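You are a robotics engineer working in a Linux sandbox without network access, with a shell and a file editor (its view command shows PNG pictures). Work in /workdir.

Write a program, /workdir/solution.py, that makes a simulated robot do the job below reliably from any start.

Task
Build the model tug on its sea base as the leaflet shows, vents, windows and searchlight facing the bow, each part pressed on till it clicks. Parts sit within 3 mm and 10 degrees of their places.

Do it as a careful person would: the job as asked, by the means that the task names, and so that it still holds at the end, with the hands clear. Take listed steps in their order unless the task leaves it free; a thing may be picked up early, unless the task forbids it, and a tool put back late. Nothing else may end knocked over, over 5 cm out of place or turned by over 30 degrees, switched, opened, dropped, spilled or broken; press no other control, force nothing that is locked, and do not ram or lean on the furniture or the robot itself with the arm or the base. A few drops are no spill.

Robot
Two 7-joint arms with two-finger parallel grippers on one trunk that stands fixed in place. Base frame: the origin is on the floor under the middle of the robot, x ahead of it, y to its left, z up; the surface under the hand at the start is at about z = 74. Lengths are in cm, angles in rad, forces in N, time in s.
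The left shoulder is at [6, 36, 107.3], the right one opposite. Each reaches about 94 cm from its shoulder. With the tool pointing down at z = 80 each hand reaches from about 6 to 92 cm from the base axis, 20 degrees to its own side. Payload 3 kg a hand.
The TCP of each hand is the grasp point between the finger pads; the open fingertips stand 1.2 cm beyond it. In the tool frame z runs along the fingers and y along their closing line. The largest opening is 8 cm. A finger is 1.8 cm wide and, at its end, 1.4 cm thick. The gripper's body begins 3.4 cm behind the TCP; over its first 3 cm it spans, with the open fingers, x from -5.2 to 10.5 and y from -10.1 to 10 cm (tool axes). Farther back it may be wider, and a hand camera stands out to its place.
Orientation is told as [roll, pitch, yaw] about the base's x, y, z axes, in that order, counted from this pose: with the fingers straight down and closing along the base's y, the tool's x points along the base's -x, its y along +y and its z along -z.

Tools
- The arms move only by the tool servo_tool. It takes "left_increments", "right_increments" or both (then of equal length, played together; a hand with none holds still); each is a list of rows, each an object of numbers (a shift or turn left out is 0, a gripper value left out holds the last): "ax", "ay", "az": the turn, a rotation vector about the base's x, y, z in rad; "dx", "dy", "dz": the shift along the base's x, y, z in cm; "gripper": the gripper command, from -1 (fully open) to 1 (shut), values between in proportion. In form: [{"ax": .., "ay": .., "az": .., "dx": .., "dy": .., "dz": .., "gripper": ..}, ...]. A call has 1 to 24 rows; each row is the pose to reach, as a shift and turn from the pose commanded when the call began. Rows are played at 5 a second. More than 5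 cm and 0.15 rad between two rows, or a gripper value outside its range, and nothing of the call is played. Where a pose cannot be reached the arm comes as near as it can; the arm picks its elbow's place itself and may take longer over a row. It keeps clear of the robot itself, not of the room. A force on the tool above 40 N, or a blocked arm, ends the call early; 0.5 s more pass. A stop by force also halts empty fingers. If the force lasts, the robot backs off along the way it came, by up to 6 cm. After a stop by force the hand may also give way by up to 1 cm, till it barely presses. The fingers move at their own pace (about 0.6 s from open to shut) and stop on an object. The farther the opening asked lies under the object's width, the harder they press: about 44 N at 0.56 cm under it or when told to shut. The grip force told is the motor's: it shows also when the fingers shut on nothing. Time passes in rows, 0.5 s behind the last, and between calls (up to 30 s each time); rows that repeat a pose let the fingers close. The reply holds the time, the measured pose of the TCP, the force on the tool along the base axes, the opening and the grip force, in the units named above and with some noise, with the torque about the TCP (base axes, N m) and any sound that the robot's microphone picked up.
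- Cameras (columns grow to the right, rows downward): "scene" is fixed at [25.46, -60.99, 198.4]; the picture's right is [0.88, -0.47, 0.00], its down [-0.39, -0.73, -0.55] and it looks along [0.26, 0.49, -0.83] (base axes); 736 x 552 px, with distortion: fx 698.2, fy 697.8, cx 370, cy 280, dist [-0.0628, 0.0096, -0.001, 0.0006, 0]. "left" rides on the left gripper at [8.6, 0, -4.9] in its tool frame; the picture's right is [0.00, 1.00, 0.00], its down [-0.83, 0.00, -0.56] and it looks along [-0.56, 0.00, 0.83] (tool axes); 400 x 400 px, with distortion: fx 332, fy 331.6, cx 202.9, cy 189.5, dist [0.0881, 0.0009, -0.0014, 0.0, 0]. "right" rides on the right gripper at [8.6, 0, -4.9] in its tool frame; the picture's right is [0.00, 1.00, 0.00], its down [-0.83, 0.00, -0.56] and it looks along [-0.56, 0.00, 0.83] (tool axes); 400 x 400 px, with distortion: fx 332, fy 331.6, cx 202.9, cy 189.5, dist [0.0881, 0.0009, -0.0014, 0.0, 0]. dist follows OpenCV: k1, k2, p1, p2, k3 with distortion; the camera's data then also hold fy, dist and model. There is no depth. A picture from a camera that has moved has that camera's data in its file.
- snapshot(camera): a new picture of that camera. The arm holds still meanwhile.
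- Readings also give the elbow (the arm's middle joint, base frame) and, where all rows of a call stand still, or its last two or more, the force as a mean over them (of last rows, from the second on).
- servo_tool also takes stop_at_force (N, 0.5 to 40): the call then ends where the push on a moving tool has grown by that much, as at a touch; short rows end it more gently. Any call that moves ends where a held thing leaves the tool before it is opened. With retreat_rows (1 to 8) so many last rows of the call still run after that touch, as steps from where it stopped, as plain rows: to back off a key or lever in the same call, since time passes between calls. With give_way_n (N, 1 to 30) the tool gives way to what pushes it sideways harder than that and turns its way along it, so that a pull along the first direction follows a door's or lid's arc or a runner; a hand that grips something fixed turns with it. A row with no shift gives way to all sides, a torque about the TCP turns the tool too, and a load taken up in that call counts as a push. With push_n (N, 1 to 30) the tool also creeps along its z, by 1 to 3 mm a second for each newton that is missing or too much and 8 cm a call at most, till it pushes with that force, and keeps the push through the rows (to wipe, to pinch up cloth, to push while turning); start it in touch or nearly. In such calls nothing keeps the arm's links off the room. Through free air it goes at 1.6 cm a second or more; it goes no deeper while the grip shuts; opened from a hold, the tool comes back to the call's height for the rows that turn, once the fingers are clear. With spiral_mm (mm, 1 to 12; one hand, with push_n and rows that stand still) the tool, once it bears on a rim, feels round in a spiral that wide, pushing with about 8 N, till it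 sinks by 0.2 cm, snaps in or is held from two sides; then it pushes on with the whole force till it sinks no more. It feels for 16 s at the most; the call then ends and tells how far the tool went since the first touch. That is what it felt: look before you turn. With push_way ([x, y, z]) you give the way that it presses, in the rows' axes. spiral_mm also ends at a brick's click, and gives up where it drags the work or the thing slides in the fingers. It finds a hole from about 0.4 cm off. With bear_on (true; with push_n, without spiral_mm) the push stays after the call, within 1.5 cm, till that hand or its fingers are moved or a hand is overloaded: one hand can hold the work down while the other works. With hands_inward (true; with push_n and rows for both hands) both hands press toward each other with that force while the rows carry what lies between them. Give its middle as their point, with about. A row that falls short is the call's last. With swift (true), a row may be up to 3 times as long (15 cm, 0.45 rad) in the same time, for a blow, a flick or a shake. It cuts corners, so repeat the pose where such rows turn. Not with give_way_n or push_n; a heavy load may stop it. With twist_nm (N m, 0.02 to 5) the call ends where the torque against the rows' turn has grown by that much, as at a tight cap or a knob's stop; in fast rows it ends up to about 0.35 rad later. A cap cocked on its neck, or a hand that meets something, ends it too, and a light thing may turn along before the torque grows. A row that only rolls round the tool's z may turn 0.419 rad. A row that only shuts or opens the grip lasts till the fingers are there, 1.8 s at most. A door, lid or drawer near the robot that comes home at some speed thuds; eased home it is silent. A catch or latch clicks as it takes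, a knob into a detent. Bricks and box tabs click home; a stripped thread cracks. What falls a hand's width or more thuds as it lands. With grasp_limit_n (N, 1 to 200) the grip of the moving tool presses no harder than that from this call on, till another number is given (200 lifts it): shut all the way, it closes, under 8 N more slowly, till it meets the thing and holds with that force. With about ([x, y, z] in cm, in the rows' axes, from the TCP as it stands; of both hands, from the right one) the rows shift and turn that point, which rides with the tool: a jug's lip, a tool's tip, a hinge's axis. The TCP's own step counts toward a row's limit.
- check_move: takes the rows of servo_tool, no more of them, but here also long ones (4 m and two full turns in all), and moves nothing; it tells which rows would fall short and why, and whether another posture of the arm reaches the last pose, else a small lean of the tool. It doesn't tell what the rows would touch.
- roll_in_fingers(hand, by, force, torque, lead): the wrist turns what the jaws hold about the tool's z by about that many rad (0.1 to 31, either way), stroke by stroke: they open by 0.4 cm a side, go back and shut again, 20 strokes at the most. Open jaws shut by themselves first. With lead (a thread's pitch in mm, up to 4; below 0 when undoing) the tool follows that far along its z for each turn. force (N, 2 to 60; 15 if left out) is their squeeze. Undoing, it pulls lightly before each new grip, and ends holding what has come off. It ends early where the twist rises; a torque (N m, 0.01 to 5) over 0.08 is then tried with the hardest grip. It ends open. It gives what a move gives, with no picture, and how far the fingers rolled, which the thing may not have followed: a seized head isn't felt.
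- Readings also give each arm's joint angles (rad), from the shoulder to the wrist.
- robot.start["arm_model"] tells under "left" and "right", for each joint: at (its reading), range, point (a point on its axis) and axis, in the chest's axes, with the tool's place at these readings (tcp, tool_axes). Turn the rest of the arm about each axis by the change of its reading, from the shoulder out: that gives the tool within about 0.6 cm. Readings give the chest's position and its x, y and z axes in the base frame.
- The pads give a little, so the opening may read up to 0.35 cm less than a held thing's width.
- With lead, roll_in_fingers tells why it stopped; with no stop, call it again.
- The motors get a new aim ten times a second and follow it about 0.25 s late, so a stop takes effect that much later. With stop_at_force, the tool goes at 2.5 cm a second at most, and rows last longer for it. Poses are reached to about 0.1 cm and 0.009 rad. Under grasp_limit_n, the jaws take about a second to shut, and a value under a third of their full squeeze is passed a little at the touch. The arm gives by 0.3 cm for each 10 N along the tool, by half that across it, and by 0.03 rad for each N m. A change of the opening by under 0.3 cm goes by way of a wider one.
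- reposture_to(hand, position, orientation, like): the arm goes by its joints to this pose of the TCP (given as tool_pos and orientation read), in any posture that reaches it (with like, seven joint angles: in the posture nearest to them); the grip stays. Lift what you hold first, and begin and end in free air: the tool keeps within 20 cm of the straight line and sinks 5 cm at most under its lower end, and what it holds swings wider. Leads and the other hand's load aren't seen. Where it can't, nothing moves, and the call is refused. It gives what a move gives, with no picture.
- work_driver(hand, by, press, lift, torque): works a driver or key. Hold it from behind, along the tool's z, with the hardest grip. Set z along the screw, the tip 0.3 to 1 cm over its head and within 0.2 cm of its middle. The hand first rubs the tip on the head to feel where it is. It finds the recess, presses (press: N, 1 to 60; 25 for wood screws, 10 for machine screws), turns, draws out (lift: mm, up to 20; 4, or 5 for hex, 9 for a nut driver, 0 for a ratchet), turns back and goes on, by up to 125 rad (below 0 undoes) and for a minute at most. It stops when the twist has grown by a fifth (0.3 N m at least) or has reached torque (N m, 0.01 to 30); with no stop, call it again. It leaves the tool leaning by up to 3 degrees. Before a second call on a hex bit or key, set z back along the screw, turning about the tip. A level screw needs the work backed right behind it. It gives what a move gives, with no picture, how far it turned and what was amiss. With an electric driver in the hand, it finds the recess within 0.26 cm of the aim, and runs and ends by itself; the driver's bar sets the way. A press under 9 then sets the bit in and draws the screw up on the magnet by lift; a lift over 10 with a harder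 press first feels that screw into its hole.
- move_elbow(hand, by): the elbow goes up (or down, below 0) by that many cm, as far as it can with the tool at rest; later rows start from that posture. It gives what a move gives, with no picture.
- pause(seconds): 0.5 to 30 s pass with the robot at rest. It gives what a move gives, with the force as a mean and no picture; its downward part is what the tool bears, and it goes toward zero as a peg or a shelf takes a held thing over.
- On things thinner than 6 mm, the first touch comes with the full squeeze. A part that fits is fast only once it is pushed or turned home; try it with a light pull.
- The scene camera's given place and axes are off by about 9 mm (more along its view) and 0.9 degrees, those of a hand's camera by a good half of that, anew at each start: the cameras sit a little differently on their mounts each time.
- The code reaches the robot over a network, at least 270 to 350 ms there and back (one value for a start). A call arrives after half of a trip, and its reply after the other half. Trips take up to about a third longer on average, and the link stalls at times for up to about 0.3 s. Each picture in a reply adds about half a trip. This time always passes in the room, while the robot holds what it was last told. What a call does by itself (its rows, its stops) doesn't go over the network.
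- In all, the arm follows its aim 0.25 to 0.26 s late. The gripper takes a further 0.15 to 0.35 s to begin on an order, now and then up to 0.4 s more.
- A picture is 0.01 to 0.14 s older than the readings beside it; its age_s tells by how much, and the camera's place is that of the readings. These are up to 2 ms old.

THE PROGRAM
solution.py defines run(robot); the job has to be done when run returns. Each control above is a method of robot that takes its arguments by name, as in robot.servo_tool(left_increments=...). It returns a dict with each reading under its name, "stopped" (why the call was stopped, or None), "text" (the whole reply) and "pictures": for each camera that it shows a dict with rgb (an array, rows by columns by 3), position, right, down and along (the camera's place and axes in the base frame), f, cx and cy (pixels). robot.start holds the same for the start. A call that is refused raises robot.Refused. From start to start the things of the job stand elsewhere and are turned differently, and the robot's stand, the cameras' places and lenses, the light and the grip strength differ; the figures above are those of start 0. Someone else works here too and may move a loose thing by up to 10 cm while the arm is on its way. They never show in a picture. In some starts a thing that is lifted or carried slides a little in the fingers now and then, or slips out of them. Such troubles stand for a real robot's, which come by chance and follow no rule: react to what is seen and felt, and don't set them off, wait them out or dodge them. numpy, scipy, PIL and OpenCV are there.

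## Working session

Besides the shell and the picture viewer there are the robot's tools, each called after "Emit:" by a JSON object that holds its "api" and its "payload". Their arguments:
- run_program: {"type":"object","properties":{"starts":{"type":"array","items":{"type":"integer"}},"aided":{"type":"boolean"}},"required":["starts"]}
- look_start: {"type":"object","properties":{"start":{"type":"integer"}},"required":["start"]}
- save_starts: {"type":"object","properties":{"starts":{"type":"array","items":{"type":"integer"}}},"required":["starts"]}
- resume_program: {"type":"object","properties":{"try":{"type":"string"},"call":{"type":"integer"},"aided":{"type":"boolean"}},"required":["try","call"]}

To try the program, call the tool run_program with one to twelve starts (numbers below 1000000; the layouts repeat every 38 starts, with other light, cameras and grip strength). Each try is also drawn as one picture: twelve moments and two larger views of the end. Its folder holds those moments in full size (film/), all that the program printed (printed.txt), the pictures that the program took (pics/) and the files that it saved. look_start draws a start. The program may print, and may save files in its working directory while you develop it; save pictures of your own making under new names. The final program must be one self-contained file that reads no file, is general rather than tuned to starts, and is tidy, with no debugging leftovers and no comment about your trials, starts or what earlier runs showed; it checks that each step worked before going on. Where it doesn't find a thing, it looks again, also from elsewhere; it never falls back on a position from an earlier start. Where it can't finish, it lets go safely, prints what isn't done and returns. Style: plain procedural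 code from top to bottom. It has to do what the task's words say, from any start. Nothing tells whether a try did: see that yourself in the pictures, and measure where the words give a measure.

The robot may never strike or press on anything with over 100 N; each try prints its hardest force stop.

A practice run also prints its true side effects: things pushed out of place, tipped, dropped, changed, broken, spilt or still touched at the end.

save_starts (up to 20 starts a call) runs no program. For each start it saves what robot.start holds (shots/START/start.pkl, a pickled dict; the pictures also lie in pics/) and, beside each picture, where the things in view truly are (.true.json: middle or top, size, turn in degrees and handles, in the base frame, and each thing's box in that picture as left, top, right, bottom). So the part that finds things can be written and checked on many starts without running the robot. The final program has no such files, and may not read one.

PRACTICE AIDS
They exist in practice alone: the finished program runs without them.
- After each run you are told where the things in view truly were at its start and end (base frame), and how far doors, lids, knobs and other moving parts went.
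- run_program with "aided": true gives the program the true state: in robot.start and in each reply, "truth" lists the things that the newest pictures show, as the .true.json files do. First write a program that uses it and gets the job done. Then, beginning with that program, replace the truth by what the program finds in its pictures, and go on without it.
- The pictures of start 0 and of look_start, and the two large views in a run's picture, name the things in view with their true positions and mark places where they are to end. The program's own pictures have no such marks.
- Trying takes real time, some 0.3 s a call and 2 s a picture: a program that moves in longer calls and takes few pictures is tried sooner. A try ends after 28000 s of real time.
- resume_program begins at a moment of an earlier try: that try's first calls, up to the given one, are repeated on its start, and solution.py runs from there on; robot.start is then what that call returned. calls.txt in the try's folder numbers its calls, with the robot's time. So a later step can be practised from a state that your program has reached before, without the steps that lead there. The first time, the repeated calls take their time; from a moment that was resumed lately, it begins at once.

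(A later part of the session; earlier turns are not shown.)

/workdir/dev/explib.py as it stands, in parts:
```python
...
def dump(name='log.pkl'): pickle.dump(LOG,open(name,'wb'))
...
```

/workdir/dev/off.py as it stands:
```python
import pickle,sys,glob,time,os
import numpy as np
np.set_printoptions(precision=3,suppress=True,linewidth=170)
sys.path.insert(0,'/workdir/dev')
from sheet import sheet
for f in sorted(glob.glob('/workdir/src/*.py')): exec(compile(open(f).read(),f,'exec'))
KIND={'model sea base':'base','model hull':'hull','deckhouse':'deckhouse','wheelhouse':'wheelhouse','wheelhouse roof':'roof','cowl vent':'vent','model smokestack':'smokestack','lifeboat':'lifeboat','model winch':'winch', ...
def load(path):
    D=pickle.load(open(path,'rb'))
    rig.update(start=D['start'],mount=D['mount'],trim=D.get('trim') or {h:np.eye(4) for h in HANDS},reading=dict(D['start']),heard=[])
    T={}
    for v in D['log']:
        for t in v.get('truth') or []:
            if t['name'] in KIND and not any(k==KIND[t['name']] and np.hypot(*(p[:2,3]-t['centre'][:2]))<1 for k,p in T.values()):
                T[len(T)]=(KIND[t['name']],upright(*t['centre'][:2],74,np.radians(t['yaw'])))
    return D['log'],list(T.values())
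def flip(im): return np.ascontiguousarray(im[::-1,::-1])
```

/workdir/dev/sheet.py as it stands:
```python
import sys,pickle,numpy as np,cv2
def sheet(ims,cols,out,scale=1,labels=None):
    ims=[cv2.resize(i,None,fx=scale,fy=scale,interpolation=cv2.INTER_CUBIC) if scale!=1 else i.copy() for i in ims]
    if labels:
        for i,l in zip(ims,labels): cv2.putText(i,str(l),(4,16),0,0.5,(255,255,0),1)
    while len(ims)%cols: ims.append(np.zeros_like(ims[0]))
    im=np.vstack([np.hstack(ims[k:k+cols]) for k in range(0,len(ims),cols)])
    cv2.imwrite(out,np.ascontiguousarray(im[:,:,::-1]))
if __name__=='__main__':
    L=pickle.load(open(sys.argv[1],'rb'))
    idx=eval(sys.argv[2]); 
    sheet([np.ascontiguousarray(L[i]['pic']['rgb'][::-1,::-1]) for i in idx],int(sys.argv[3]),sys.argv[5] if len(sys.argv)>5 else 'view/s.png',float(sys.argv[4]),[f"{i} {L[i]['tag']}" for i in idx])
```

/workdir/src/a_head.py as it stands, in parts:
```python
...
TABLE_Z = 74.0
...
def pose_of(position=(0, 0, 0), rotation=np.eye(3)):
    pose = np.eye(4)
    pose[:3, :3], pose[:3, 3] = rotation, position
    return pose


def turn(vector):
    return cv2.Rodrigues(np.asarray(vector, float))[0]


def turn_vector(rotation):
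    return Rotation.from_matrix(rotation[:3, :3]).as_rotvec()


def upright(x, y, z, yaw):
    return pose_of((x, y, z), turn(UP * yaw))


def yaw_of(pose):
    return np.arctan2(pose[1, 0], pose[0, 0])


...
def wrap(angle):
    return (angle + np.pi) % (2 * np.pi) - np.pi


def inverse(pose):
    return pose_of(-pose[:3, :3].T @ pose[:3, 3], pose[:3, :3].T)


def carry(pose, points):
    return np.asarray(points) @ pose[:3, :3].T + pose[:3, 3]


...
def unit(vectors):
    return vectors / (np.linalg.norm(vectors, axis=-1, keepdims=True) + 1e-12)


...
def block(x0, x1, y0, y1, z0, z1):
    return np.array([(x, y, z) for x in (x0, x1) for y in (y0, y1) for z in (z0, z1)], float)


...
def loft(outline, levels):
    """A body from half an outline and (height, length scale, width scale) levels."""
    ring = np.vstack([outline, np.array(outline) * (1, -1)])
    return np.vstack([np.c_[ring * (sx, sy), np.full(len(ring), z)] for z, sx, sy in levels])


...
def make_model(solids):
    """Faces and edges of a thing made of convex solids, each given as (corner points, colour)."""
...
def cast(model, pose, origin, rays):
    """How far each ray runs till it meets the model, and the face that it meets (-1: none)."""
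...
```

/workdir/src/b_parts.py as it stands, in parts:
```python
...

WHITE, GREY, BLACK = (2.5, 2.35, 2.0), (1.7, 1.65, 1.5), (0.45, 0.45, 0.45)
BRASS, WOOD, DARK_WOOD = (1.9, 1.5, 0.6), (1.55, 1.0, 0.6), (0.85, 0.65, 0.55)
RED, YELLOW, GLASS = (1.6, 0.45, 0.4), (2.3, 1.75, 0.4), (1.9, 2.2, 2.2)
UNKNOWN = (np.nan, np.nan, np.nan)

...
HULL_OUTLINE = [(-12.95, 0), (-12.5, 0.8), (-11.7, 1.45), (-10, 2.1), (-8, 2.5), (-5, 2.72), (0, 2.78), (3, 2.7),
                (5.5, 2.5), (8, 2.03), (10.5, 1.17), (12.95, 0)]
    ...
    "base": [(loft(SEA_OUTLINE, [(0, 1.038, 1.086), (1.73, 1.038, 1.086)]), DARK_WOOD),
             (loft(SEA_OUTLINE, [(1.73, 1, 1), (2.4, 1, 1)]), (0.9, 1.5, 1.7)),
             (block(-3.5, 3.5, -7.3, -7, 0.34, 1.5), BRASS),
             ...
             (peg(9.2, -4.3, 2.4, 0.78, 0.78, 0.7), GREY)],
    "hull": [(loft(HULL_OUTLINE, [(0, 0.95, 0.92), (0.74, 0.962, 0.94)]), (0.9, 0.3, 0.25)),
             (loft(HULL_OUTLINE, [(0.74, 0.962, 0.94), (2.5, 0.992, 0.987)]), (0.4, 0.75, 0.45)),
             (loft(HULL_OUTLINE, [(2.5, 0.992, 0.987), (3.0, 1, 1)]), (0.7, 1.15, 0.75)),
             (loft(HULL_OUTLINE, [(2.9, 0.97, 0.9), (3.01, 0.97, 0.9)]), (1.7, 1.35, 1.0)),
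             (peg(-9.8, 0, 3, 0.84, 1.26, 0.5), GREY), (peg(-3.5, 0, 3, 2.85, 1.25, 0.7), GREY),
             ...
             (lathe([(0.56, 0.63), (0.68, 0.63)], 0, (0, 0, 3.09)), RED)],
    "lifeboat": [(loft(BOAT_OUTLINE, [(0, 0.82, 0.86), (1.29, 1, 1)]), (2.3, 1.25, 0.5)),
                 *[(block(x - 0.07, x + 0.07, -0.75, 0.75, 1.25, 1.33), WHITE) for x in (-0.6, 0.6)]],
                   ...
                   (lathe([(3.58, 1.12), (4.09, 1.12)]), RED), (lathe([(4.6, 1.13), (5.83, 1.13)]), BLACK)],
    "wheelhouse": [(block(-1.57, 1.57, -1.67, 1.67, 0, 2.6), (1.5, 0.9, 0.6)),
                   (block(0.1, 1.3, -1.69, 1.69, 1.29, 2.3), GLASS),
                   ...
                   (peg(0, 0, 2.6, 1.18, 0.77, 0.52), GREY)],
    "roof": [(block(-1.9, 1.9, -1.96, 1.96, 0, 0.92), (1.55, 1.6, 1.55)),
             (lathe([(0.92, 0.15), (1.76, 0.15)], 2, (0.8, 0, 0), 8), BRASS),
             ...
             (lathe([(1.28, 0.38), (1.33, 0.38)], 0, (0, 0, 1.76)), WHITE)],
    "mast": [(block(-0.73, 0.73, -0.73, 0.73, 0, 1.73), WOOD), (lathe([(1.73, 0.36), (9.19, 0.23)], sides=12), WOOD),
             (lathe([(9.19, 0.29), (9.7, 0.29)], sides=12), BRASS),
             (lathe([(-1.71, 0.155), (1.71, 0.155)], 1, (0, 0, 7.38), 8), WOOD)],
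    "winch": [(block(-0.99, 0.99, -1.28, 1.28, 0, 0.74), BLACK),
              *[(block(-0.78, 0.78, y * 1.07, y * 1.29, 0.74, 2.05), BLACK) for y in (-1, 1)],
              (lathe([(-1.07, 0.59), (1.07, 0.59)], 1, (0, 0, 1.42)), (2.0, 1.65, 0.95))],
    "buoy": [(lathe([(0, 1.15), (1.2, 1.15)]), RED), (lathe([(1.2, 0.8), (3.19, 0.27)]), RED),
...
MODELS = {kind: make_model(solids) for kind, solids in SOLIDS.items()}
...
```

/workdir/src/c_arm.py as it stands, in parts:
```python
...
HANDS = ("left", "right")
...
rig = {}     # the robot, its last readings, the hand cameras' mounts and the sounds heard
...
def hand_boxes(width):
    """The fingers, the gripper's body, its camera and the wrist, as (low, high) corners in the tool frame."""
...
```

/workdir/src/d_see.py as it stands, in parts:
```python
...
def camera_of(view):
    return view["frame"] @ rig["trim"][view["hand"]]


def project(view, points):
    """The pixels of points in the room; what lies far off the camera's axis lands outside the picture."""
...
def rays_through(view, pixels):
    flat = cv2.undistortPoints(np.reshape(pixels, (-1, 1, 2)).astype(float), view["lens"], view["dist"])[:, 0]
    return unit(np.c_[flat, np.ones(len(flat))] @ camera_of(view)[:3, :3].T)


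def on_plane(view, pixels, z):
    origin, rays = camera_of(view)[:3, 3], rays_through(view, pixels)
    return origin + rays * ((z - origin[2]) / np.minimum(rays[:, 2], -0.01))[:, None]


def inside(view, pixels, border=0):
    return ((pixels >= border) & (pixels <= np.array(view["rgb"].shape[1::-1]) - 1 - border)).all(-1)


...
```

View /workdir/view/s.png

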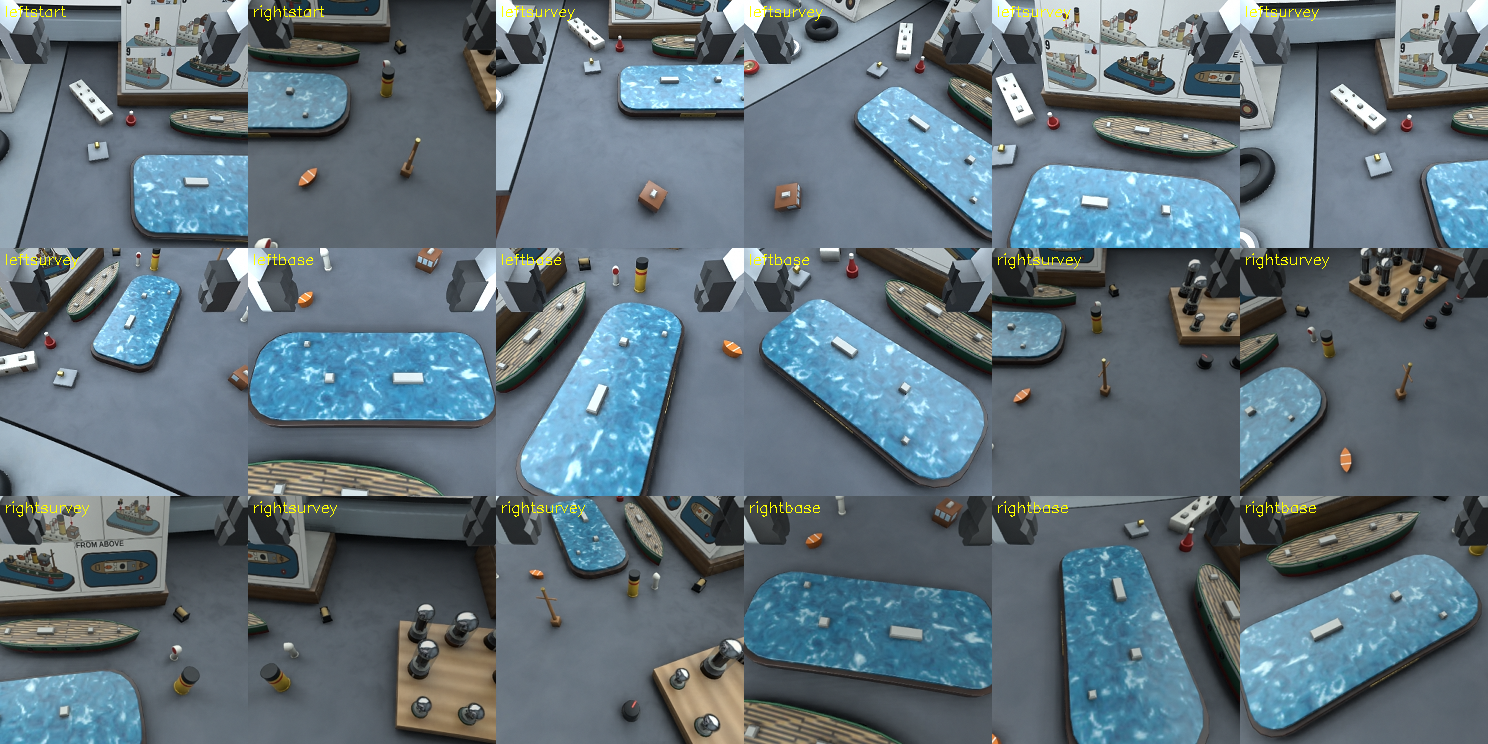

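```bash
cd /workdir && cat > src/e_fit.py <<'E'


# ---------------------------------------------------------------- fitting shapes to pictures
# A scene is a list of (model, pose) that stand on the table.

def fingers_in(view):
    """The camera's own fingers as a scene, a little larger than they are."""
    solids = [(block(*(box + [[-0.1], [0.1]]).T.ravel()), UNKNOWN) for box in hand_boxes(view["width"])[:6]]
    if "fingers" not in view:
        view["fingers"] = [(make_model(solids), view["tool"])]
    return view["fingers"]


def render(scene, origin, rays):
    """The depth and the colour that each ray meets."""
    nearest, colours = np.full(len(rays), np.inf), np.ones((len(rays), 3))
    for model, pose in scene:
        depth, face = cast(model, pose, origin, rays)
        hit = depth < nearest
        nearest[hit] = depth[hit]
        colours[hit] = model["colours"][face[hit]] * shading(model["planes"][face[hit], :3] @ pose[2, :3])[:, None]
    return nearest, colours


def shading(upward):
    return 0.6 + 0.4 * upward


def visible_edges(model, pose, view, others, spacing=4):
    """Points on the model's edges that show in a view: in its frame, their pixels, normals and colour steps."""
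    origin = camera_of(view)[:3, 3]
    eye, edges, planes = carry(inverse(pose), origin), model["edges"], model["planes"]
    facing = (planes[:, :3] @ eye + planes[:, 3] > 0)[edges[:, 2:]]
    sharp = (planes[edges[:, 2], :3] * planes[edges[:, 3], :3]).sum(1) < 0.8
    edges = edges[facing.any(1) & (sharp | ~facing.all(1))]
    a, b = model["corners"][edges[:, 0]], model["corners"][edges[:, 1]]
    lengths = view["lens"][0, 0] * np.linalg.norm(unit(b - eye) - unit(a - eye), axis=1) + 1e-9
    ends = np.cumsum(lengths)
    spacing = np.clip(ends[-1] / 150, 1.5, spacing)
    places = np.arange(spacing / 2, ends[-1], spacing)
    k = np.searchsorted(ends, places)
    local = b[k] + (a[k] - b[k]) * ((ends[k] - places) / lengths[k])[:, None]
    pixels = project(view, carry(pose, local))
    along = unit(project(view, carry(pose, local + 0.01 * unit(b[k] - a[k]))) - pixels)
    shown = inside(view, pixels, 4)
    local, pixels, normals = local[shown], pixels[shown], along[shown, ::-1] * (-1, 1)
    if len(local) == 0:
        return local, pixels, normals, local
    ways = carry(pose, local) - origin
    rays = np.vstack([unit(ways), rays_through(view, pixels + normals), rays_through(view, pixels - normals)])
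    depth, colours = render([(model, pose), *others, *fingers_in(view)], origin, rays)
    steps = np.subtract(*colours.reshape(3, -1, 3)[1:])
    shown = (depth[:len(ways)] > np.linalg.norm(ways, axis=1) - 0.05) & (np.linalg.norm(steps, axis=1) > 0.2)
    return local[shown], pixels[shown], normals[shown], unit(steps[shown])


def find_edges(view, pixels, normals, steps, reach):
    """How far along its normal each pixel's colour step truly lies, and how clear it is (0 to 1)."""
    offsets = np.arange(-reach - 1, reach + 1.01, 0.5)
    image, profile = view["rgb"].astype(np.float32), 0
    for aside in (-1, 0, 1):
        spots = (pixels + aside * normals[:, ::-1] * (1, -1))[:, None] + offsets[:, None] * normals[:, None]
        profile = profile + cv2.remap(image, spots.astype(np.float32), None, cv2.INTER_CUBIC,
                                      borderMode=cv2.BORDER_REPLICATE) / 3
    slope = ((profile[:, 2:] - profile[:, :-2]) * steps[:, None]).sum(2)
    before, here, after, offsets = slope[:, :-2], slope[:, 1:-1], slope[:, 2:], offsets[2:-2]
    scores = np.where((here >= after) & (here > before), here * np.exp(-0.8 * (offsets / reach) ** 2), 0)
    best = np.arange(len(scores)), scores.argmax(1)
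    bend = np.minimum(before - 2 * here + after, -1e-6)[best]
    clear = np.clip(scores[best] / 12, 0, 1) * (scores[best] > 3)
    return offsets[best[1]] + np.clip(0.25 * (before - after)[best] / bend, -0.5, 0.5), clear


def nudge(values):
    return pose_of(values[:3], turn(values[3:]))


ON_TABLE = (3, 3, 1e-4, 1e-5, 1e-5, 0.5)


def fit_pose(model, pose, views, others=(), reaches=(6, 3, 2), doubt=ON_TABLE, axes=np.eye(3), trimmed=()):
    """Moves a pose till the model's edges lie on those in the views, and with it the trimmed hands' cameras.
    doubt tells how far it may be off along and about the axes. Gives the pose and the share of edges that fit."""
    pivot = pose_of(carry(pose, model["middle"]), axes)
    scale = np.r_[doubt, [1, 1, 1, 0.015, 0.015, 0.015] * len(trimmed)]
    trims, values = dict(rig["trim"]), np.zeros(len(scale))

    def apply(values):
        changes = (values * scale).reshape(-1, 6)
        rig["trim"].update({hand: trims[hand] @ nudge(change) for hand, change in zip(trimmed, changes[1:])})
        return pivot @ nudge(changes[0]) @ inverse(pivot) @ pose

    def misses(values, found):
        moved = apply(values)
        return np.concatenate([((project(view, carry(moved, local)) - goal) * normals).sum(1)
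                               for view, local, goal, normals, _ in found])

    for reach in reaches:
        found = []
        for view in views:
            local, pixels, normals, steps = visible_edges(model, apply(values), view, others)
            if len(local):
                offsets, clear = find_edges(view, pixels, normals, steps, reach)
                found.append((view, local, pixels + offsets[:, None] * normals, normals, clear))
        if not found:
            return pose, 0.0
        clear, miss = np.concatenate([entry[4] for entry in found]), misses(values, found)
        slopes = np.array([(misses(values + step, found) - miss) / 1e-3 for step in 1e-3 * np.eye(len(scale))]).T
        step, left = np.zeros(len(scale)), miss
        for softness in (reach / 2, reach / 3, reach / 4, reach / 4):
            weighted = slopes.T * (0.2 * clear / (1 + (left / softness) ** 2))
            step = -np.linalg.solve(weighted @ slopes + np.eye(len(scale)), weighted @ miss + values)
            left = miss + slopes @ step
        values = values + step
    return apply(values), float(np.mean((np.abs(left) < 1.3) & (clear > 0)))
E
cat > src/f_room.py <<'E'


# ---------------------------------------------------------------- what stands on the table

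def read_table(view):
    """Adds a view's tones (brightness and two hues, all as logs against the table's) and its bare table."""
    logs = np.log(cv2.GaussianBlur(view["rgb"].astype(np.float32), (0, 0), 0.8) + 6)
    tones = logs @ np.float32([[1 / 3, 1, 0], [1 / 3, -1, 1], [1 / 3, 0, -1]])
    soft = cv2.GaussianBlur(logs, (0, 0), 1.0)
    smooth = np.hypot(cv2.Sobel(soft, -1, 1, 0), cv2.Sobel(soft, -1, 0, 1)).max(2) / 8 < 0.022
    rows, columns = smooth.shape
    pixels = np.mgrid[0:rows:4, 0:columns:4][::-1].reshape(2, -1).T
    own = render(fingers_in(view), camera_of(view)[:3, 3], rays_through(view, pixels))[0] < np.inf
    view["hidden"] = cv2.resize(cv2.dilate(own.reshape(rows // 4, -1).astype(np.uint8), np.ones((5, 5))),
                                (columns, rows)) > 0
    grey = smooth & ~view["hidden"] & (np.abs(tones[..., 1:] + 0.08).max(2) < 0.2)
    spots = on_plane(view, pixels, TABLE_Z)
    usual = grey[::4, ::4].ravel() & (np.abs(spots[:, :2] - (62, 0)) < (26, 34)).all(1)
    if usual.sum() > 150:
        rig["table"][view["hand"]] = np.median(tones[::4, ::4].reshape(-1, 3)[usual], axis=0)
    view["tones"] = tones = tones - rig["table"].get(view["hand"], np.median(tones[grey], axis=0))
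    like = grey & (np.abs(tones[..., 1:]).max(2) < 0.09) & (np.abs(tones[..., 0]) < 0.75)
    _, patches, stats, _ = cv2.connectedComponentsWithStats(cv2.erode(like.astype(np.uint8), np.ones((3, 3))))
    large = stats[:, cv2.CC_STAT_AREA] > (6 * view["lens"][0, 0] / (camera_of(view)[2, 3] - TABLE_Z)) ** 2
    view["bare"] = large[patches] & (patches > 0)
    return view
E
sed -i 's/heard=\[\])/heard=[],table={})/' dev/off.py
python3 - <<'E'
exec(open('dev/off.py').read())
ims=[]
for s,idx in ((8,(0,3,5,15,17,18)),(3,(0,1,5,6,15,16)),(16,(0,1,4,5,16,17))):
    L,T=load(f'runs/009_start{s}/log.pkl')
    t=time.time()
    for v in L: read_table(v)
    print(s,(time.time()-t)/len(L),rig['table'])
    for i in idx:
        v=L[i]; im=v['rgb'].copy(); im[v['bare'],1]=im[v['bare'],1]//2+100; im[v['hidden'],0]=200; ims.append(flip(im))
sheet(ims,6,'view/s.png',0.62)
E
```

```text
8 0.09626511869759395 {'left': array([ 4.793, -0.104, -0.104], dtype=float32), 'right': array([ 4.723, -0.092, -0.075], dtype=float32)}
3 0.07152396234972723 {'left': array([ 4.871, -0.091, -0.071], dtype=float32), 'right': array([ 4.936, -0.062, -0.061], dtype=float32)}
16 0.060126000437243234 {'left': array([ 4.615, -0.081, -0.072], dtype=float32), 'right': array([ 4.659, -0.163, -0.123], dtype=float32)}
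```

View /workdir/view/s.png

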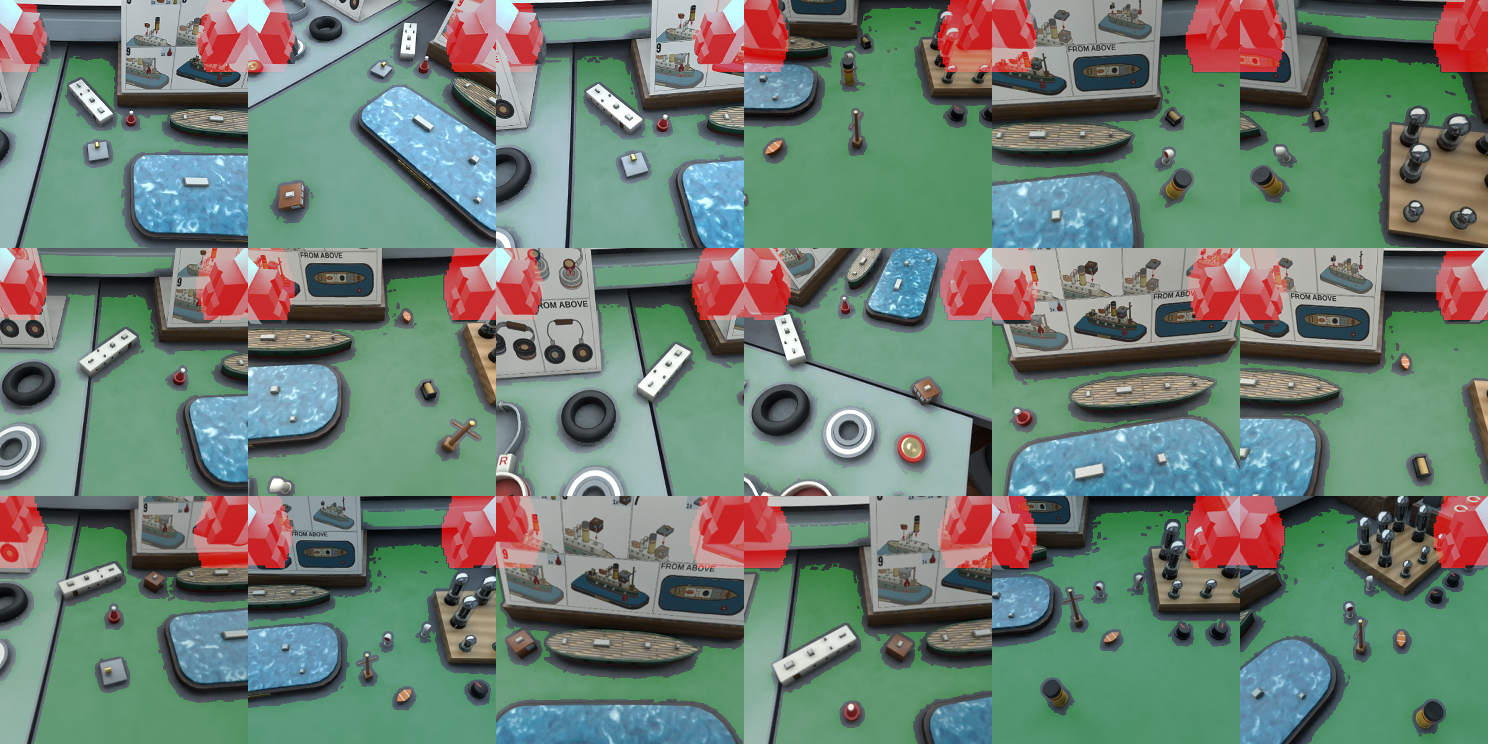

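```bash
cd /workdir && python3 - <<'E'
import re
s=open('src/f_room.py').read()
s=s.replace("/ 8 < 0.022","/ 8 < 0.028").replace("(np.abs(tones[..., 0]) < 0.75)","(np.abs(tones[..., 0] - 0.1) < 0.9)").replace("(6 * view","(8 * view")
s+='''

CELL = 0.3
GRID = np.moveaxis(np.mgrid[34:104:CELL, -58:58:CELL], 0, -1)


def sample(view, key, points):
    """A view's map at the pixels of some points, and which of them the view shows."""
    pixels = project(view, points)
    shown = inside(view, pixels, 1)
    columns, rows = np.moveaxis(np.where(shown[..., None], pixels + 0.5, 0).astype(int), -1, 0)
    return view[key][rows, columns], shown & ~view["hidden"][rows, columns]


def at_height(places, z):
    return np.concatenate([places, np.full((*places.shape[:-1], 1), z)], -1)


def guess_base(views):
    """The sea base's rough pose, bow either way, from where the views see blue at the sea's height."""
    blue, seen = 0, 0
    for view in views:
        tones, shown = sample(view, "tones", at_height(GRID, TABLE_Z + 2.4))
        blue, seen = blue + (shown & (tones[..., 1] < -0.12) & (tones[..., 1:].sum(-1) < -0.22)), seen + shown
    sea = cv2.blur((blue > 0.5 * np.maximum(seen, 2)).astype(np.float32), (9, 9)) > 0.5
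    count, patches, stats, _ = cv2.connectedComponentsWithStats(sea.astype(np.uint8))
    if count < 2 or stats[1:, cv2.CC_STAT_AREA].max() * CELL ** 2 < 200:
        return None
    places = GRID[patches == 1 + stats[1:, cv2.CC_STAT_AREA].argmax()]
    way = np.linalg.eigh(np.cov(places.T))[1][:, 1]
    return upright(*places.mean(0), TABLE_Z, np.arctan2(way[1], way[0]))
'''
open('src/f_room.py','w').write(s)
E
cat > dev/t1.py <<'E'
exec(open('dev/off.py').read())
for s in (0,3,5,8,11,16):
    path=f'runs/009_start{s}/log.pkl'
    L,T=load(path); rig['trim']={h:np.eye(4) for h in HANDS}
    for v in L: read_table(v)
    tb=[p for k,p in T if k=='base'][0]
    err=lambda p:np.r_[(p-tb)[:2,3],np.degrees(wrap(yaw_of(p)-yaw_of(tb)))]
    for h in HANDS:
        t=time.time()
        V=[v for v in L if v['hand']==h and not v['tag'].startswith('near')]
        g=guess_base([v for v in V if v['tag']!='base'])
        res=[]
        for a in (0,np.pi):
            rig['trim'][h]=np.eye(4)
            p,sh=fit_pose(MODELS['base'],g@upright(0,0,0,a),V,reaches=(30,20,12,6,3,2),trimmed=[h]); res.append((sh,p,rig['trim'][h]))
        print(s,h,err(g),[round(r[0],2) for r in res],end=' ')
        sh,p,rig['trim'][h]=max(res,key=lambda r:r[0])
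        e=[(fit_pose(MODELS['base'],p,[v],reaches=(3,2))[0]-p)[:2,3] for v in V if v['tag']=='base']
        print(err(p),rig['trim'][h][:3,3],turn_vector(rig['trim'][h]),np.abs(e).max().round(3),round(time.time()-t,1))
    D=pickle.load(open(path,'rb')); D['trim']=rig['trim']; pickle.dump(D,open(path,'wb'))
E
OPENBLAS_NUM_THREADS=1 python3 dev/t1.py
```

```text
0 left [ -0.626   0.316 178.923] [0.57, 0.83] [ 0.     0.013 -0.025] [ 0.264  0.462 -0.397] [-0.002 -0.    -0.004] 0.023 1.7Traceback (most recent call last):
  File "/workdir/dev/t1.py", line 15, in <module>
    p,sh=fit_pose(MODELS['base'],g@upright(0,0,0,a),V,reaches=(30,20,12,6,3,2),trimmed=[h]); res.append((sh,p,rig['trim'][h]))
                                 ~^~~~~~~~~~~~~~~~~
ValueError: matmul: Input operand 0 does not have enough dimensions (has 0, gufunc core with signature (n?,k),(k,m?)->(n?,m?) requires 1)
```

```bash
cd /workdir && cat > dev/t0.py <<'E'
exec(open('dev/off.py').read())
for s in (0,3,5,8,11,16):
    L,T=load(f'runs/009_start{s}/log.pkl')
    tb=[p for k,p in T if k=='base'][0]
    P=carry(tb,at_height(np.mgrid[-12:12:.3,-4:4:.3].reshape(2,-1).T,2.4))
    for h in HANDS:
        out=[]
        for v in L:
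            if v['hand']==h and v['tag'] in('start','survey'):
                read_table(v); t,sh=sample(v,'tones',P)
                if sh.sum()>100: out.append(np.median(t[sh],0).round(2))
        print(s,h,*out)
E
OPENBLAS_NUM_THREADS=1 python3 dev/t0.py
```

```text
0 left [ 0.22 -0.26 -0.07] [ 0.32 -0.22 -0.05] [ 0.24 -0.28 -0.07] [ 0.19 -0.36 -0.09] [ 0.04 -0.54 -0.12]
0 right [ 0.36 -0.18 -0.04] [ 0.36 -0.18 -0.04] [ 0.3  -0.23 -0.05] [ 0.21 -0.34 -0.09] [ 0.06 -0.48 -0.11]
3 left [ 0.26 -0.25 -0.07] [ 0.29 -0.21 -0.06] [ 0.32 -0.22 -0.06] [ 0.19 -0.35 -0.09] [ 0.04 -0.48 -0.11]
3 right [ 0.31 -0.21 -0.05] [ 0.33 -0.19 -0.05] [ 0.34 -0.21 -0.05] [ 0.18 -0.38 -0.1 ] [ 0.18 -0.36 -0.09] [ 0.02 -0.51 -0.12]
5 left [ 0.33 -0.19 -0.05] [ 0.25 -0.26 -0.07] [ 0.1  -0.46 -0.11] [ 0.03 -0.54 -0.12]
5 right [ 0.35 -0.16 -0.04] [ 0.26 -0.23 -0.06] [ 0.07 -0.44 -0.11] [ 0.   -0.53 -0.12]
8 left [ 0.21 -0.31 -0.07] [ 0.32 -0.2  -0.05] [ 0.31 -0.22 -0.05] [ 0.19 -0.38 -0.09] [ 0.17 -0.34 -0.09] [ 0.15 -0.4  -0.09]
8 right [ 0.36 -0.18 -0.04] [ 0.34 -0.17 -0.04] [ 0.38 -0.2  -0.05] [ 0.26 -0.34 -0.09] [-0.03 -0.52 -0.12]
11 left [ 0.3  -0.22 -0.06] [ 0.31 -0.21 -0.06] [ 0.3  -0.24 -0.06] [ 0.16 -0.47 -0.13] [ 0.03 -0.52 -0.12]
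11 right [ 0.22 -0.29 -0.08] [ 0.34 -0.18 -0.05] [ 0.3  -0.23 -0.06] [ 0.07 -0.46 -0.12] [-0.   -0.58 -0.13]
16 left [ 0.29 -0.22 -0.06] [ 0.33 -0.2  -0.05] [ 0.25 -0.23 -0.06] [ 0.15 -0.46 -0.12] [ 0.08 -0.52 -0.12]
16 right [ 0.31 -0.21 -0.05] [ 0.37 -0.18 -0.05] [ 0.33 -0.22 -0.05] [ 0.12 -0.43 -0.11] [-0.02 -0.59 -0.13]
```

```bash
cd /workdir && sed -i 's/(shown & (tones\[..., 1\] < -0.12) & (tones\[..., 1:\].sum(-1) < -0.22))/(shown \& (tones[..., 1] < -0.1))/' src/f_room.py && python3 - <<'E'
import pickle
p='runs/009_start0/log.pkl'; D=pickle.load(open(p,'rb')); D.pop('trim',None); pickle.dump(D,open(p,'wb'))
E
OPENBLAS_NUM_THREADS=1 python3 dev/t1.py
```

```text
0 left [ -0.374   0.154 178.264] [0.58, 0.83] [ 0.001  0.013 -0.027] [ 0.264  0.463 -0.397] [-0.002 -0.    -0.004] 0.023 2.2Traceback (most recent call last):
  File "/workdir/dev/t1.py", line 15, in <module>
    p,sh=fit_pose(MODELS['base'],g@upright(0,0,0,a),V,reaches=(30,20,12,6,3,2),trimmed=[h]); res.append((sh,p,rig['trim'][h]))
                                 ~^~~~~~~~~~~~~~~~~
ValueError: matmul: Input operand 0 does not have enough dimensions (has 0, gufunc core with signature (n?,k),(k,m?)->(n?,m?) requires 1)
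```

```bash
cd /workdir && cat > dev/t0.py <<'E'
exec(open('dev/off.py').read())
L,T=load(f'runs/009_start0/log.pkl'); rig['trim']={h:np.eye(4) for h in HANDS}
for v in L: read_table(v)
ims=[]
for h in HANDS:
    blue,seen=0,0
    for view in [v for v in L if v['hand']==h and v['tag'] in('start','survey')]:
        tones, shown = sample(view, "tones", at_height(GRID, TABLE_Z + 2.4))
        blue, seen = blue + (shown & (tones[..., 1] < -0.1)), seen + shown
    ims.append(flip(np.dstack([blue*40,seen*40,(blue>0.5*np.maximum(seen,2))*255]).astype(np.uint8)))
sheet(ims,2,'view/s.png',1.5)
E
OPENBLAS_NUM_THREADS=1 python3 dev/t0.py
```

```text
(no output)
```

View /workdir/view/s.png

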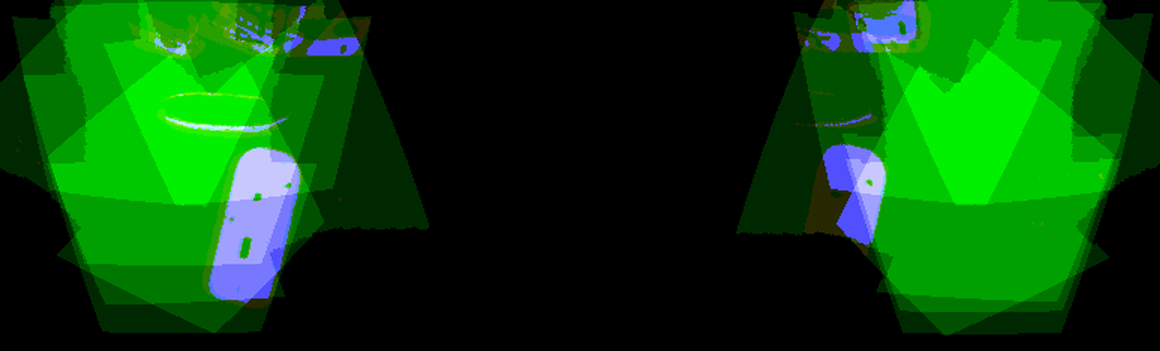

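```bash
cd /workdir && sed -i "s/g=guess_base(\[v for v in V if v\['tag'\]!='base'\])/g=g if h=='right' else guess_base([v for v in L if v['tag'] in ('start','survey')])/" dev/t1.py && OPENBLAS_NUM_THREADS=1 python3 dev/t1.py
```

```text
0 left [ -0.128  -0.15  176.861] [0.58, 0.83] [ 0.001  0.013 -0.026] [ 0.263  0.463 -0.397] [-0.002 -0.    -0.004] 0.023 2.8
0 right [ -0.128  -0.15  176.861] [0.59, 0.8] [-0.061  0.022 -0.064] [ 0.133 -0.285 -0.909] [-0.004  0.001  0.004] 0.016 2.0
3 left [ -0.544   0.109 179.934] [0.59, 0.82] [-0.038  0.008  0.49 ] [ 0.138  0.211 -0.635] [ 0.003  0.001 -0.006] 0.029 1.9
3 right [ -0.544   0.109 179.934] [0.61, 0.84] [ 0.014 -0.011  0.403] [-0.061  0.604 -0.547] [0.004 0.006 0.01 ] 0.028 2.8
5 left [  3.564   0.513 174.099] [0.48, 0.54] [3.203 0.297 0.571] [ 0.284  0.016 -0.315] [ 0.001  0.002 -0.007] 0.144 2.1
5 right [  3.564   0.513 174.099] [0.52, 0.59] [3.461 0.415 0.496] [-0.186  0.487 -1.287] [ 0.008 -0.002 -0.007] 0.09 1.6
8 left [  0.159  -0.147 179.711] [0.64, 0.88] [ 0.052 -0.036 -0.006] [ 0.121 -0.146 -1.461] [ 0.003  0.003 -0.002] 0.043 2.1
8 right [  0.159  -0.147 179.711] [0.58, 0.79] [ 0.103 -0.092  0.046] [ 0.375 -0.437  0.067] [-0.007 -0.003 -0.008] 0.031 1.2
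11 left [   0.244    0.098 -179.069] [0.62, 0.87] [-0.003  0.025  0.072] [-0.081 -0.22   0.61 ] [ 0.    -0.006  0.001] 0.011 2.2
11 right [   0.244    0.098 -179.069] [0.61, 0.84] [0.085 0.029 0.094] [ 0.443 -0.089 -1.244] [0.003 0.003 0.005] 0.027 1.6
16 left [ -0.107   0.09  178.167] [0.56, 0.82] [ 0.018 -0.019 -0.089] [-0.132 -0.45   0.172] [-0.004 -0.003 -0.006] 0.022 2.4
16 right [ -0.107   0.09  178.167] [0.61, 0.84] [-0.008 -0.112 -0.149] [-0.128  0.56  -0.327] [0.001 0.01  0.005] 0.018 1.6
```

```bash
cd /workdir && sed -i "s/if v\['tag'\] in ('start','survey')\])/if not v['tag'].startswith('near')])/" dev/t1.py && OPENBLAS_NUM_THREADS=1 python3 dev/t1.py | grep '^5' && cat > dev/t2.py <<'E'
exec(open('dev/off.py').read())
from collections import defaultdict
C=defaultdict(list); E=defaultdict(list)
for s in (0,3,5,8,11,16):
    L,T=load(f'runs/009_start{s}/log.pkl')
    for v in L: read_table(v)
    for i,(k,p) in enumerate(T):
        m=MODELS[k]; others=[(MODELS[a],b) for j,(a,b) in enumerate(T) if j!=i]
        V=[v for v in L if sample(v,'bare',carry(p,m['middle']))[1] and np.linalg.norm(camera_of(v)[:3,3]-p[:3,3])<50]
        q,sh=fit_pose(m,p,V,others,reaches=(4,3,2))
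        E[k].append(np.r_[(inverse(p)@q)[:2,3],np.degrees(wrap(yaw_of(q)-yaw_of(p))),sh,len(V)])
        for v in V:
            px=project(v,carry(q,m['corners'])); lo=np.maximum(px.min(0),2).astype(int); hi=np.minimum(px.max(0),397).astype(int)
            if (hi<=lo).any(): continue
            st=max(1,int((hi-lo).max()/60))
            g=np.mgrid[lo[0]:hi[0]:st,lo[1]:hi[1]:st].reshape(2,-1).T; o=camera_of(v)[:3,3]
            d,f=cast(m,q,o,rays_through(v,g)); ok=(f>=0)&~v['hidden'][g[:,1],g[:,0]]
            for dd in ((1.3,0),(-1.3,0),(0,1.3),(0,-1.3)):
                f2=cast(m,q,o,rays_through(v,g+dd))[1]; ok&=(f2>=0)&(m['colours'][f2]==m['colours'][f]).all(1)&(np.abs(m['planes'][f2,2]-m['planes'][f,2])<0.5)
            key=np.c_[m['colours'][f],m['planes'][f,2]>0.6][ok]; t=v['tones'][g[ok,1],g[ok,0]]
            for u in np.unique(key,axis=0):
                w=(key==u).all(1)
                if w.sum()>3: C[k,tuple(u)].append(np.median(t[w],0))
for k,e in E.items(): e=np.array(e); print(k,'mean',e.mean(0),'std',e.std(0),'minshare',e[:,3].min().round(2))
for (k,u),t in sorted(C.items()):
    t=np.array(t); m=np.median(t,0); rgb=np.exp(np.linalg.solve(np.array([[1/3,1,0],[1/3,-1,1],[1/3,0,-1]]).T,m))
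    print(f'{k:10s}',np.array(u[:3]),'top ' if u[3] else 'side',len(t),'rgb',rgb.round(2),'sd',t.std(0).round(2))
E
OPENBLAS_NUM_THREADS=1 python3 dev/t2.py
```

```text
5 left [  0.088  -0.037 179.769] [0.56, 0.8] [ 0.062 -0.004  0.469] [ 0.298 -0.012 -0.356] [-0.     0.001 -0.004] 0.052 2.1
5 right [  0.088  -0.037 179.769] [0.63, 0.83] [0.078 0.084 0.386] [-0.127  0.396 -1.338] [ 0.004 -0.004 -0.007] 0.048 1.6
base mean [ 0.025  0.023  0.138  0.817 12.   ] std [0.04  0.03  0.22  0.018 2.517] minshare 0.78
hull mean [ 0.013  0.002 -0.238  0.837  9.167] std [0.039 0.088 0.2   0.013 1.772] minshare 0.83
deckhouse mean [-0.018 -0.004  0.008  0.885  5.833] std [0.029 0.048 0.26  0.043 1.344] minshare 0.82
wheelhouse mean [0.039 0.    0.091 0.951 7.167] std [0.032 0.044 0.363 0.016 1.572] minshare 0.93
roof mean [-0.006 -0.014  0.346  0.953  8.   ] std [0.03  0.034 0.18  0.023 1.633] minshare 0.92
vent mean [-0.037  0.009 -0.183  0.898  8.167] std [0.055 0.064 1.243 0.039 2.444] minshare 0.8
smokestack mean [-0.051 -0.012  0.627  0.948  7.167] std [0.075 0.087 1.96  0.053 2.267] minshare 0.83
lifeboat mean [-0.005 -0.018  0.537  0.984  8.667] std [0.078 0.034 0.361 0.014 2.981] minshare 0.97
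winch mean [-0.037 -0.036  0.327  0.933  8.167] std [0.091 0.043 0.338 0.02  1.863] minshare 0.9
mast mean [ 0.042 -0.054 -0.359  0.968  6.833] std [0.05  0.053 0.378 0.007 1.344] minshare 0.96
buoy mean [-0.018  0.004  1.961  0.985  7.   ] std [0.023 0.058 1.487 0.006 1.915] minshare 0.98
base       [0.85 0.65 0.55] side 43 rgb [0.3  0.25 0.23] sd [0.32 0.04 0.02]
base       [0.85 0.65 0.55] top  72 rgb [0.63 0.58 0.54] sd [0.16 0.04 0.02]
base       [0.9 1.5 1.7] side 24 rgb [0.25 0.45 0.52] sd [0.23 0.11 0.03]
base       [0.9 1.5 1.7] top  72 rgb [1.02 1.37 1.48] sd [0.11 0.13 0.03]
base       [1.7  1.65 1.5 ] side 66 rgb [0.83 0.85 0.8 ] sd [0.24 0.02 0.01]
base       [1.7  1.65 1.5 ] top  69 rgb [1.94 1.85 1.69] sd [0.04 0.   0.01]
base       [1.9 1.5 0.6] side 25 rgb [0.53 0.44 0.24] sd [0.18 0.01 0.07]
buoy       [1.6  0.45 0.4 ] side 42 rgb [0.9  0.27 0.24] sd [0.08 0.05 0.01]
buoy       [1.6  0.45 0.4 ] top  36 rgb [1.55 0.81 0.76] sd [0.07 0.08 0.01]
buoy       [2.5  2.35 2.  ] side 28 rgb [1.21 1.12 1.01] sd [0.1  0.02 0.01]
buoy       [2.5  2.35 2.  ] top  37 rgb [2.27 2.08 1.89] sd [0.05 0.02 0.01]
deckhouse  [0.45 0.45 0.45] side 15 rgb [0.4  0.36 0.28] sd [0.17 0.02 0.04]
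deckhouse  [1.55 1.   0.6 ] side 28 rgb [0.41 0.28 0.22] sd [0.14 0.06 0.05]
deckhouse  [1.7  1.65 1.5 ] side 34 rgb [0.97 0.92 0.82] sd [0.09 0.01 0.  ]
deckhouse  [1.7  1.65 1.5 ] top  32 rgb [1.87 1.77 1.62] sd [0.05 0.   0.  ]
deckhouse  [2.5  2.35 2.  ] side 35 rgb [0.85 0.8  0.72] sd [0.12 0.01 0.  ]
deckhouse  [2.5  2.35 2.  ] top  35 rgb [2.2  2.05 1.86] sd [0.05 0.01 0.01]
hull       [0.4  0.75 0.45] side 52 rgb [0.2  0.34 0.25] sd [0.13 0.09 0.05]
hull       [0.7  1.15 0.75] side 39 rgb [0.82 0.85 0.74] sd [0.08 0.03 0.02]
hull       [0.7  1.15 0.75] top  27 rgb [0.98 1.05 0.84] sd [0.14 0.08 0.03]
hull       [0.9  0.3  0.25] side 41 rgb [0.36 0.16 0.14] sd [0.15 0.17 0.05]
hull       [1.7  1.35 1.  ] top  55 rgb [1.4  1.2  0.98] sd [0.06 0.01 0.02]
hull       [1.7  1.65 1.5 ] side 54 rgb [0.84 0.78 0.68] sd [0.14 0.01 0.01]
hull       [1.7  1.65 1.5 ] top  48 rgb [1.91 1.81 1.65] sd [0.05 0.   0.  ]
lifeboat   [2.3  1.25 0.5 ] side 47 rgb [0.67 0.36 0.2 ] sd [0.22 0.04 0.13]
lifeboat   [2.3  1.25 0.5 ] top  52 rgb [2.16 1.35 0.88] sd [0.07 0.07 0.14]
mast       [1.55 1.   0.6 ] side 41 rgb [0.74 0.52 0.34] sd [0.11 0.02 0.04]
mast       [1.55 1.   0.6 ] top  41 rgb [1.31 0.98 0.73] sd [0.08 0.03 0.05]
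mast       [1.9 1.5 0.6] side 24 rgb [0.83 0.68 0.37] sd [0.13 0.03 0.06]
mast       [1.9 1.5 0.6] top  27 rgb [2.32 2.05 1.47] sd [0.18 0.03 0.12]
roof       [1.55 1.6  1.55] side 45 rgb [0.56 0.57 0.56] sd [0.18 0.01 0.01]
roof       [1.55 1.6  1.55] top  48 rgb [1.46 1.45 1.4 ] sd [0.03 0.   0.  ]
roof       [1.9 1.5 0.6] side 45 rgb [0.98 0.82 0.45] sd [0.16 0.02 0.05]
roof       [1.9 1.5 0.6] top  47 rgb [1.77 1.49 0.87] sd [0.17 0.03 0.07]
roof       [2.5  2.35 2.  ] side 5 rgb [1.26 1.19 1.04] sd [0.09 0.01 0.01]
smokestack [0.45 0.45 0.45] side 43 rgb [0.22 0.23 0.22] sd [0.19 0.03 0.05]
smokestack [0.45 0.45 0.45] top  39 rgb [0.79 0.78 0.74] sd [0.21 0.01 0.  ]
smokestack [1.6  0.45 0.4 ] side 32 rgb [0.86 0.35 0.19] sd [0.11 0.13 0.17]
smokestack [2.3  1.75 0.4 ] side 43 rgb [0.99 0.76 0.25] sd [0.11 0.01 0.08]
vent       [1.6  0.45 0.4 ] side 39 rgb [0.82 0.33 0.31] sd [0.2  0.23 0.02]
vent       [2.5  2.35 2.  ] side 98 rgb [1.   0.95 0.85] sd [0.26 0.01 0.01]
vent       [2.5  2.35 2.  ] top  95 rgb [2.15 2.01 1.82] sd [0.08 0.01 0.01]
wheelhouse [1.5 0.9 0.6] side 41 rgb [0.54 0.36 0.25] sd [0.17 0.07 0.08]
wheelhouse [1.5 0.9 0.6] top  43 rgb [1.35 0.94 0.73] sd [0.1  0.06 0.06]
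wheelhouse [1.7  1.65 1.5 ] side 41 rgb [1.06 0.95 0.84] sd [0.18 0.02 0.01]
wheelhouse [1.7  1.65 1.5 ] top  38 rgb [1.88 1.77 1.61] sd [0.03 0.01 0.01]
wheelhouse [1.9 2.2 2.2] side 25 rgb [0.76 0.82 0.83] sd [0.22 0.04 0.01]
winch      [0.45 0.45 0.45] side 49 rgb [0.21 0.21 0.21] sd [0.26 0.02 0.01]
winch      [0.45 0.45 0.45] top  49 rgb [0.4  0.39 0.36] sd [0.3  0.02 0.03]
winch      [2.   1.65 0.95] side 47 rgb [1.15 0.94 0.61] sd [0.16 0.01 0.02]
winch      [2.   1.65 0.95] top  48 rgb [1.74 1.43 0.92] sd [0.06 0.   0.01]
```

```bash
cd /workdir && python3 - <<'E'
s=open('src/b_parts.py').read()
a=s.index('WHITE, GREY'); b=s.index('UNKNOWN =')
s=s[:a]+'''WHITE, GREY, BLACK = (2.0, 1.9, 1.7), (1.6, 1.52, 1.38), (0.35, 0.35, 0.35)
BRASS, WOOD, DARK_WOOD = (1.8, 1.48, 0.82), (1.1, 0.72, 0.5), (0.45, 0.37, 0.33)
RED, YELLOW, GREEN = (1.6, 0.55, 0.48), (2.0, 1.52, 0.5), (0.42, 0.72, 0.5)
PINE, GLASS, SEA = (1.3, 0.92, 0.6), (1.5, 1.65, 1.65), (0.7, 1.15, 1.25)
'''+s[b:]
s=s.replace("(0.9, 1.5, 1.7))","SEA)").replace("(0.9, 0.3, 0.25))","(0.75, 0.32, 0.28))").replace("(0.4, 0.75, 0.45))","GREEN)")
s=s.replace("""(loft(HULL_OUTLINE, [(2.5, 0.992, 0.987), (3.0, 1, 1)]), (0.7, 1.15, 0.75)),""","""(loft(HULL_OUTLINE, [(2.5, 0.992, 0.987), (2.9, 0.998, 0.997)]), GREY),
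             (loft(HULL_OUTLINE, [(2.9, 0.998, 0.997), (3.0, 1, 1)]), GREEN),""")
s=s.replace("(1.7, 1.35, 1.0))","(1.15, 0.95, 0.72))").replace("(2.3, 1.25, 0.5))","(1.9, 1.0, 0.5))").replace("(1.5, 0.9, 0.6))","WOOD)").replace("(1.55, 1.6, 1.55))","(1.18, 1.18, 1.14))").replace("(2.0, 1.65, 0.95))","BRASS)")
a=s.index('"mast": ['); b=s.index('"winch": [')
s=s[:a]+s[a:b].replace("WOOD","PINE")+s[b:]
open('src/b_parts.py','w').write(s)
s=open('src/e_fit.py').read()
s=s.replace("""model["colours"][face[hit]] * shading(model["planes"][face[hit], :3] @ pose[2, :3])[:, None]""","""lit(model["colours"][face[hit]], model["planes"][face[hit], :3] @ pose[2, :3])""")
s=s.replace('''def shading(upward):
    return 0.6 + 0.4 * upward
''','''def lit(colours, upward):
    """Colours as they show on faces that look up by so much: the light comes from above and leaves a sheen."""
    return colours * (0.5 + 0.45 * upward.clip(-0.6, 1))[..., None] + 0.3 * upward.clip(0, 1)[..., None]
''').replace("np.linalg.norm(steps, axis=1) > 0.2","np.linalg.norm(steps, axis=1) > 0.25")
open('src/e_fit.py','w').write(s)
E
OPENBLAS_NUM_THREADS=1 python3 dev/t2.py | head -11
cat > dev/t0.py <<'E'
exec(open('dev/off.py').read())
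L,T=load(f'runs/009_start8/log.pkl')
ims=[]
for i in (4,5,17,18):
    v=L[i]; row=[]
    for z in (74,78):
        G=np.moveaxis(np.mgrid[105:80:-.07,35:-30:-.09],0,-1)
        px=project(v,at_height(G,z)).astype(np.float32); im=cv2.remap(v['rgb'],px,None,cv2.INTER_LINEAR)
        im=np.clip(im*1.5,0,255).astype(np.uint8)
        for x in range(80,105,2): r=int((105-x)/.07)-1; im[r,::8]=(255,255,0); cv2.putText(im,str(x),(0,r),0,.4,(255,255,0))
        for y in range(-30,35,5): c=int((35-y)/.09)-1; im[::8,c]=(255,255,0); cv2.putText(im,str(y),(c,12),0,.4,(255,255,0))
        ims.append(im)
sheet([ims[i] for i in (2,3,4,5)],2,'view/s.png',1)
E
OPENBLAS_NUM_THREADS=1 python3 dev/t0.py
```

```text
base mean [ 0.025  0.024  0.149  0.84  12.   ] std [0.041 0.029 0.221 0.024 2.517] minshare 0.79
hull mean [ 0.018  0.008 -0.215  0.78   9.167] std [0.041 0.106 0.169 0.022 1.772] minshare 0.76
deckhouse mean [-0.017 -0.009  0.054  0.968  5.833] std [0.028 0.045 0.268 0.014 1.344] minshare 0.95
wheelhouse mean [0.038 0.001 0.201 0.937 7.167] std [0.032 0.042 0.391 0.016 1.572] minshare 0.91
roof mean [ 0.    -0.012  0.357  0.869  8.   ] std [0.029 0.034 0.232 0.032 1.633] minshare 0.81
vent mean [-0.036  0.01  -0.099  0.946  8.167] std [0.055 0.062 1.289 0.019 2.444] minshare 0.9
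smokestack mean [-0.051 -0.014  1.107  0.913  7.167] std [0.076 0.088 2.433 0.057 2.267] minshare 0.79
lifeboat mean [-0.003 -0.019  0.537  0.976  8.667] std [0.076 0.035 0.367 0.014 2.981] minshare 0.96
winch mean [-0.035 -0.036  0.325  0.933  8.167] std [0.09  0.042 0.338 0.018 1.863] minshare 0.9
mast mean [ 0.042 -0.054 -0.369  0.956  6.833] std [0.049 0.054 0.379 0.008 1.344] minshare 0.94
buoy mean [-0.018  0.001 -0.524  0.994  7.   ] std [0.022 0.056 2.881 0.001 1.915] minshare 0.99
```

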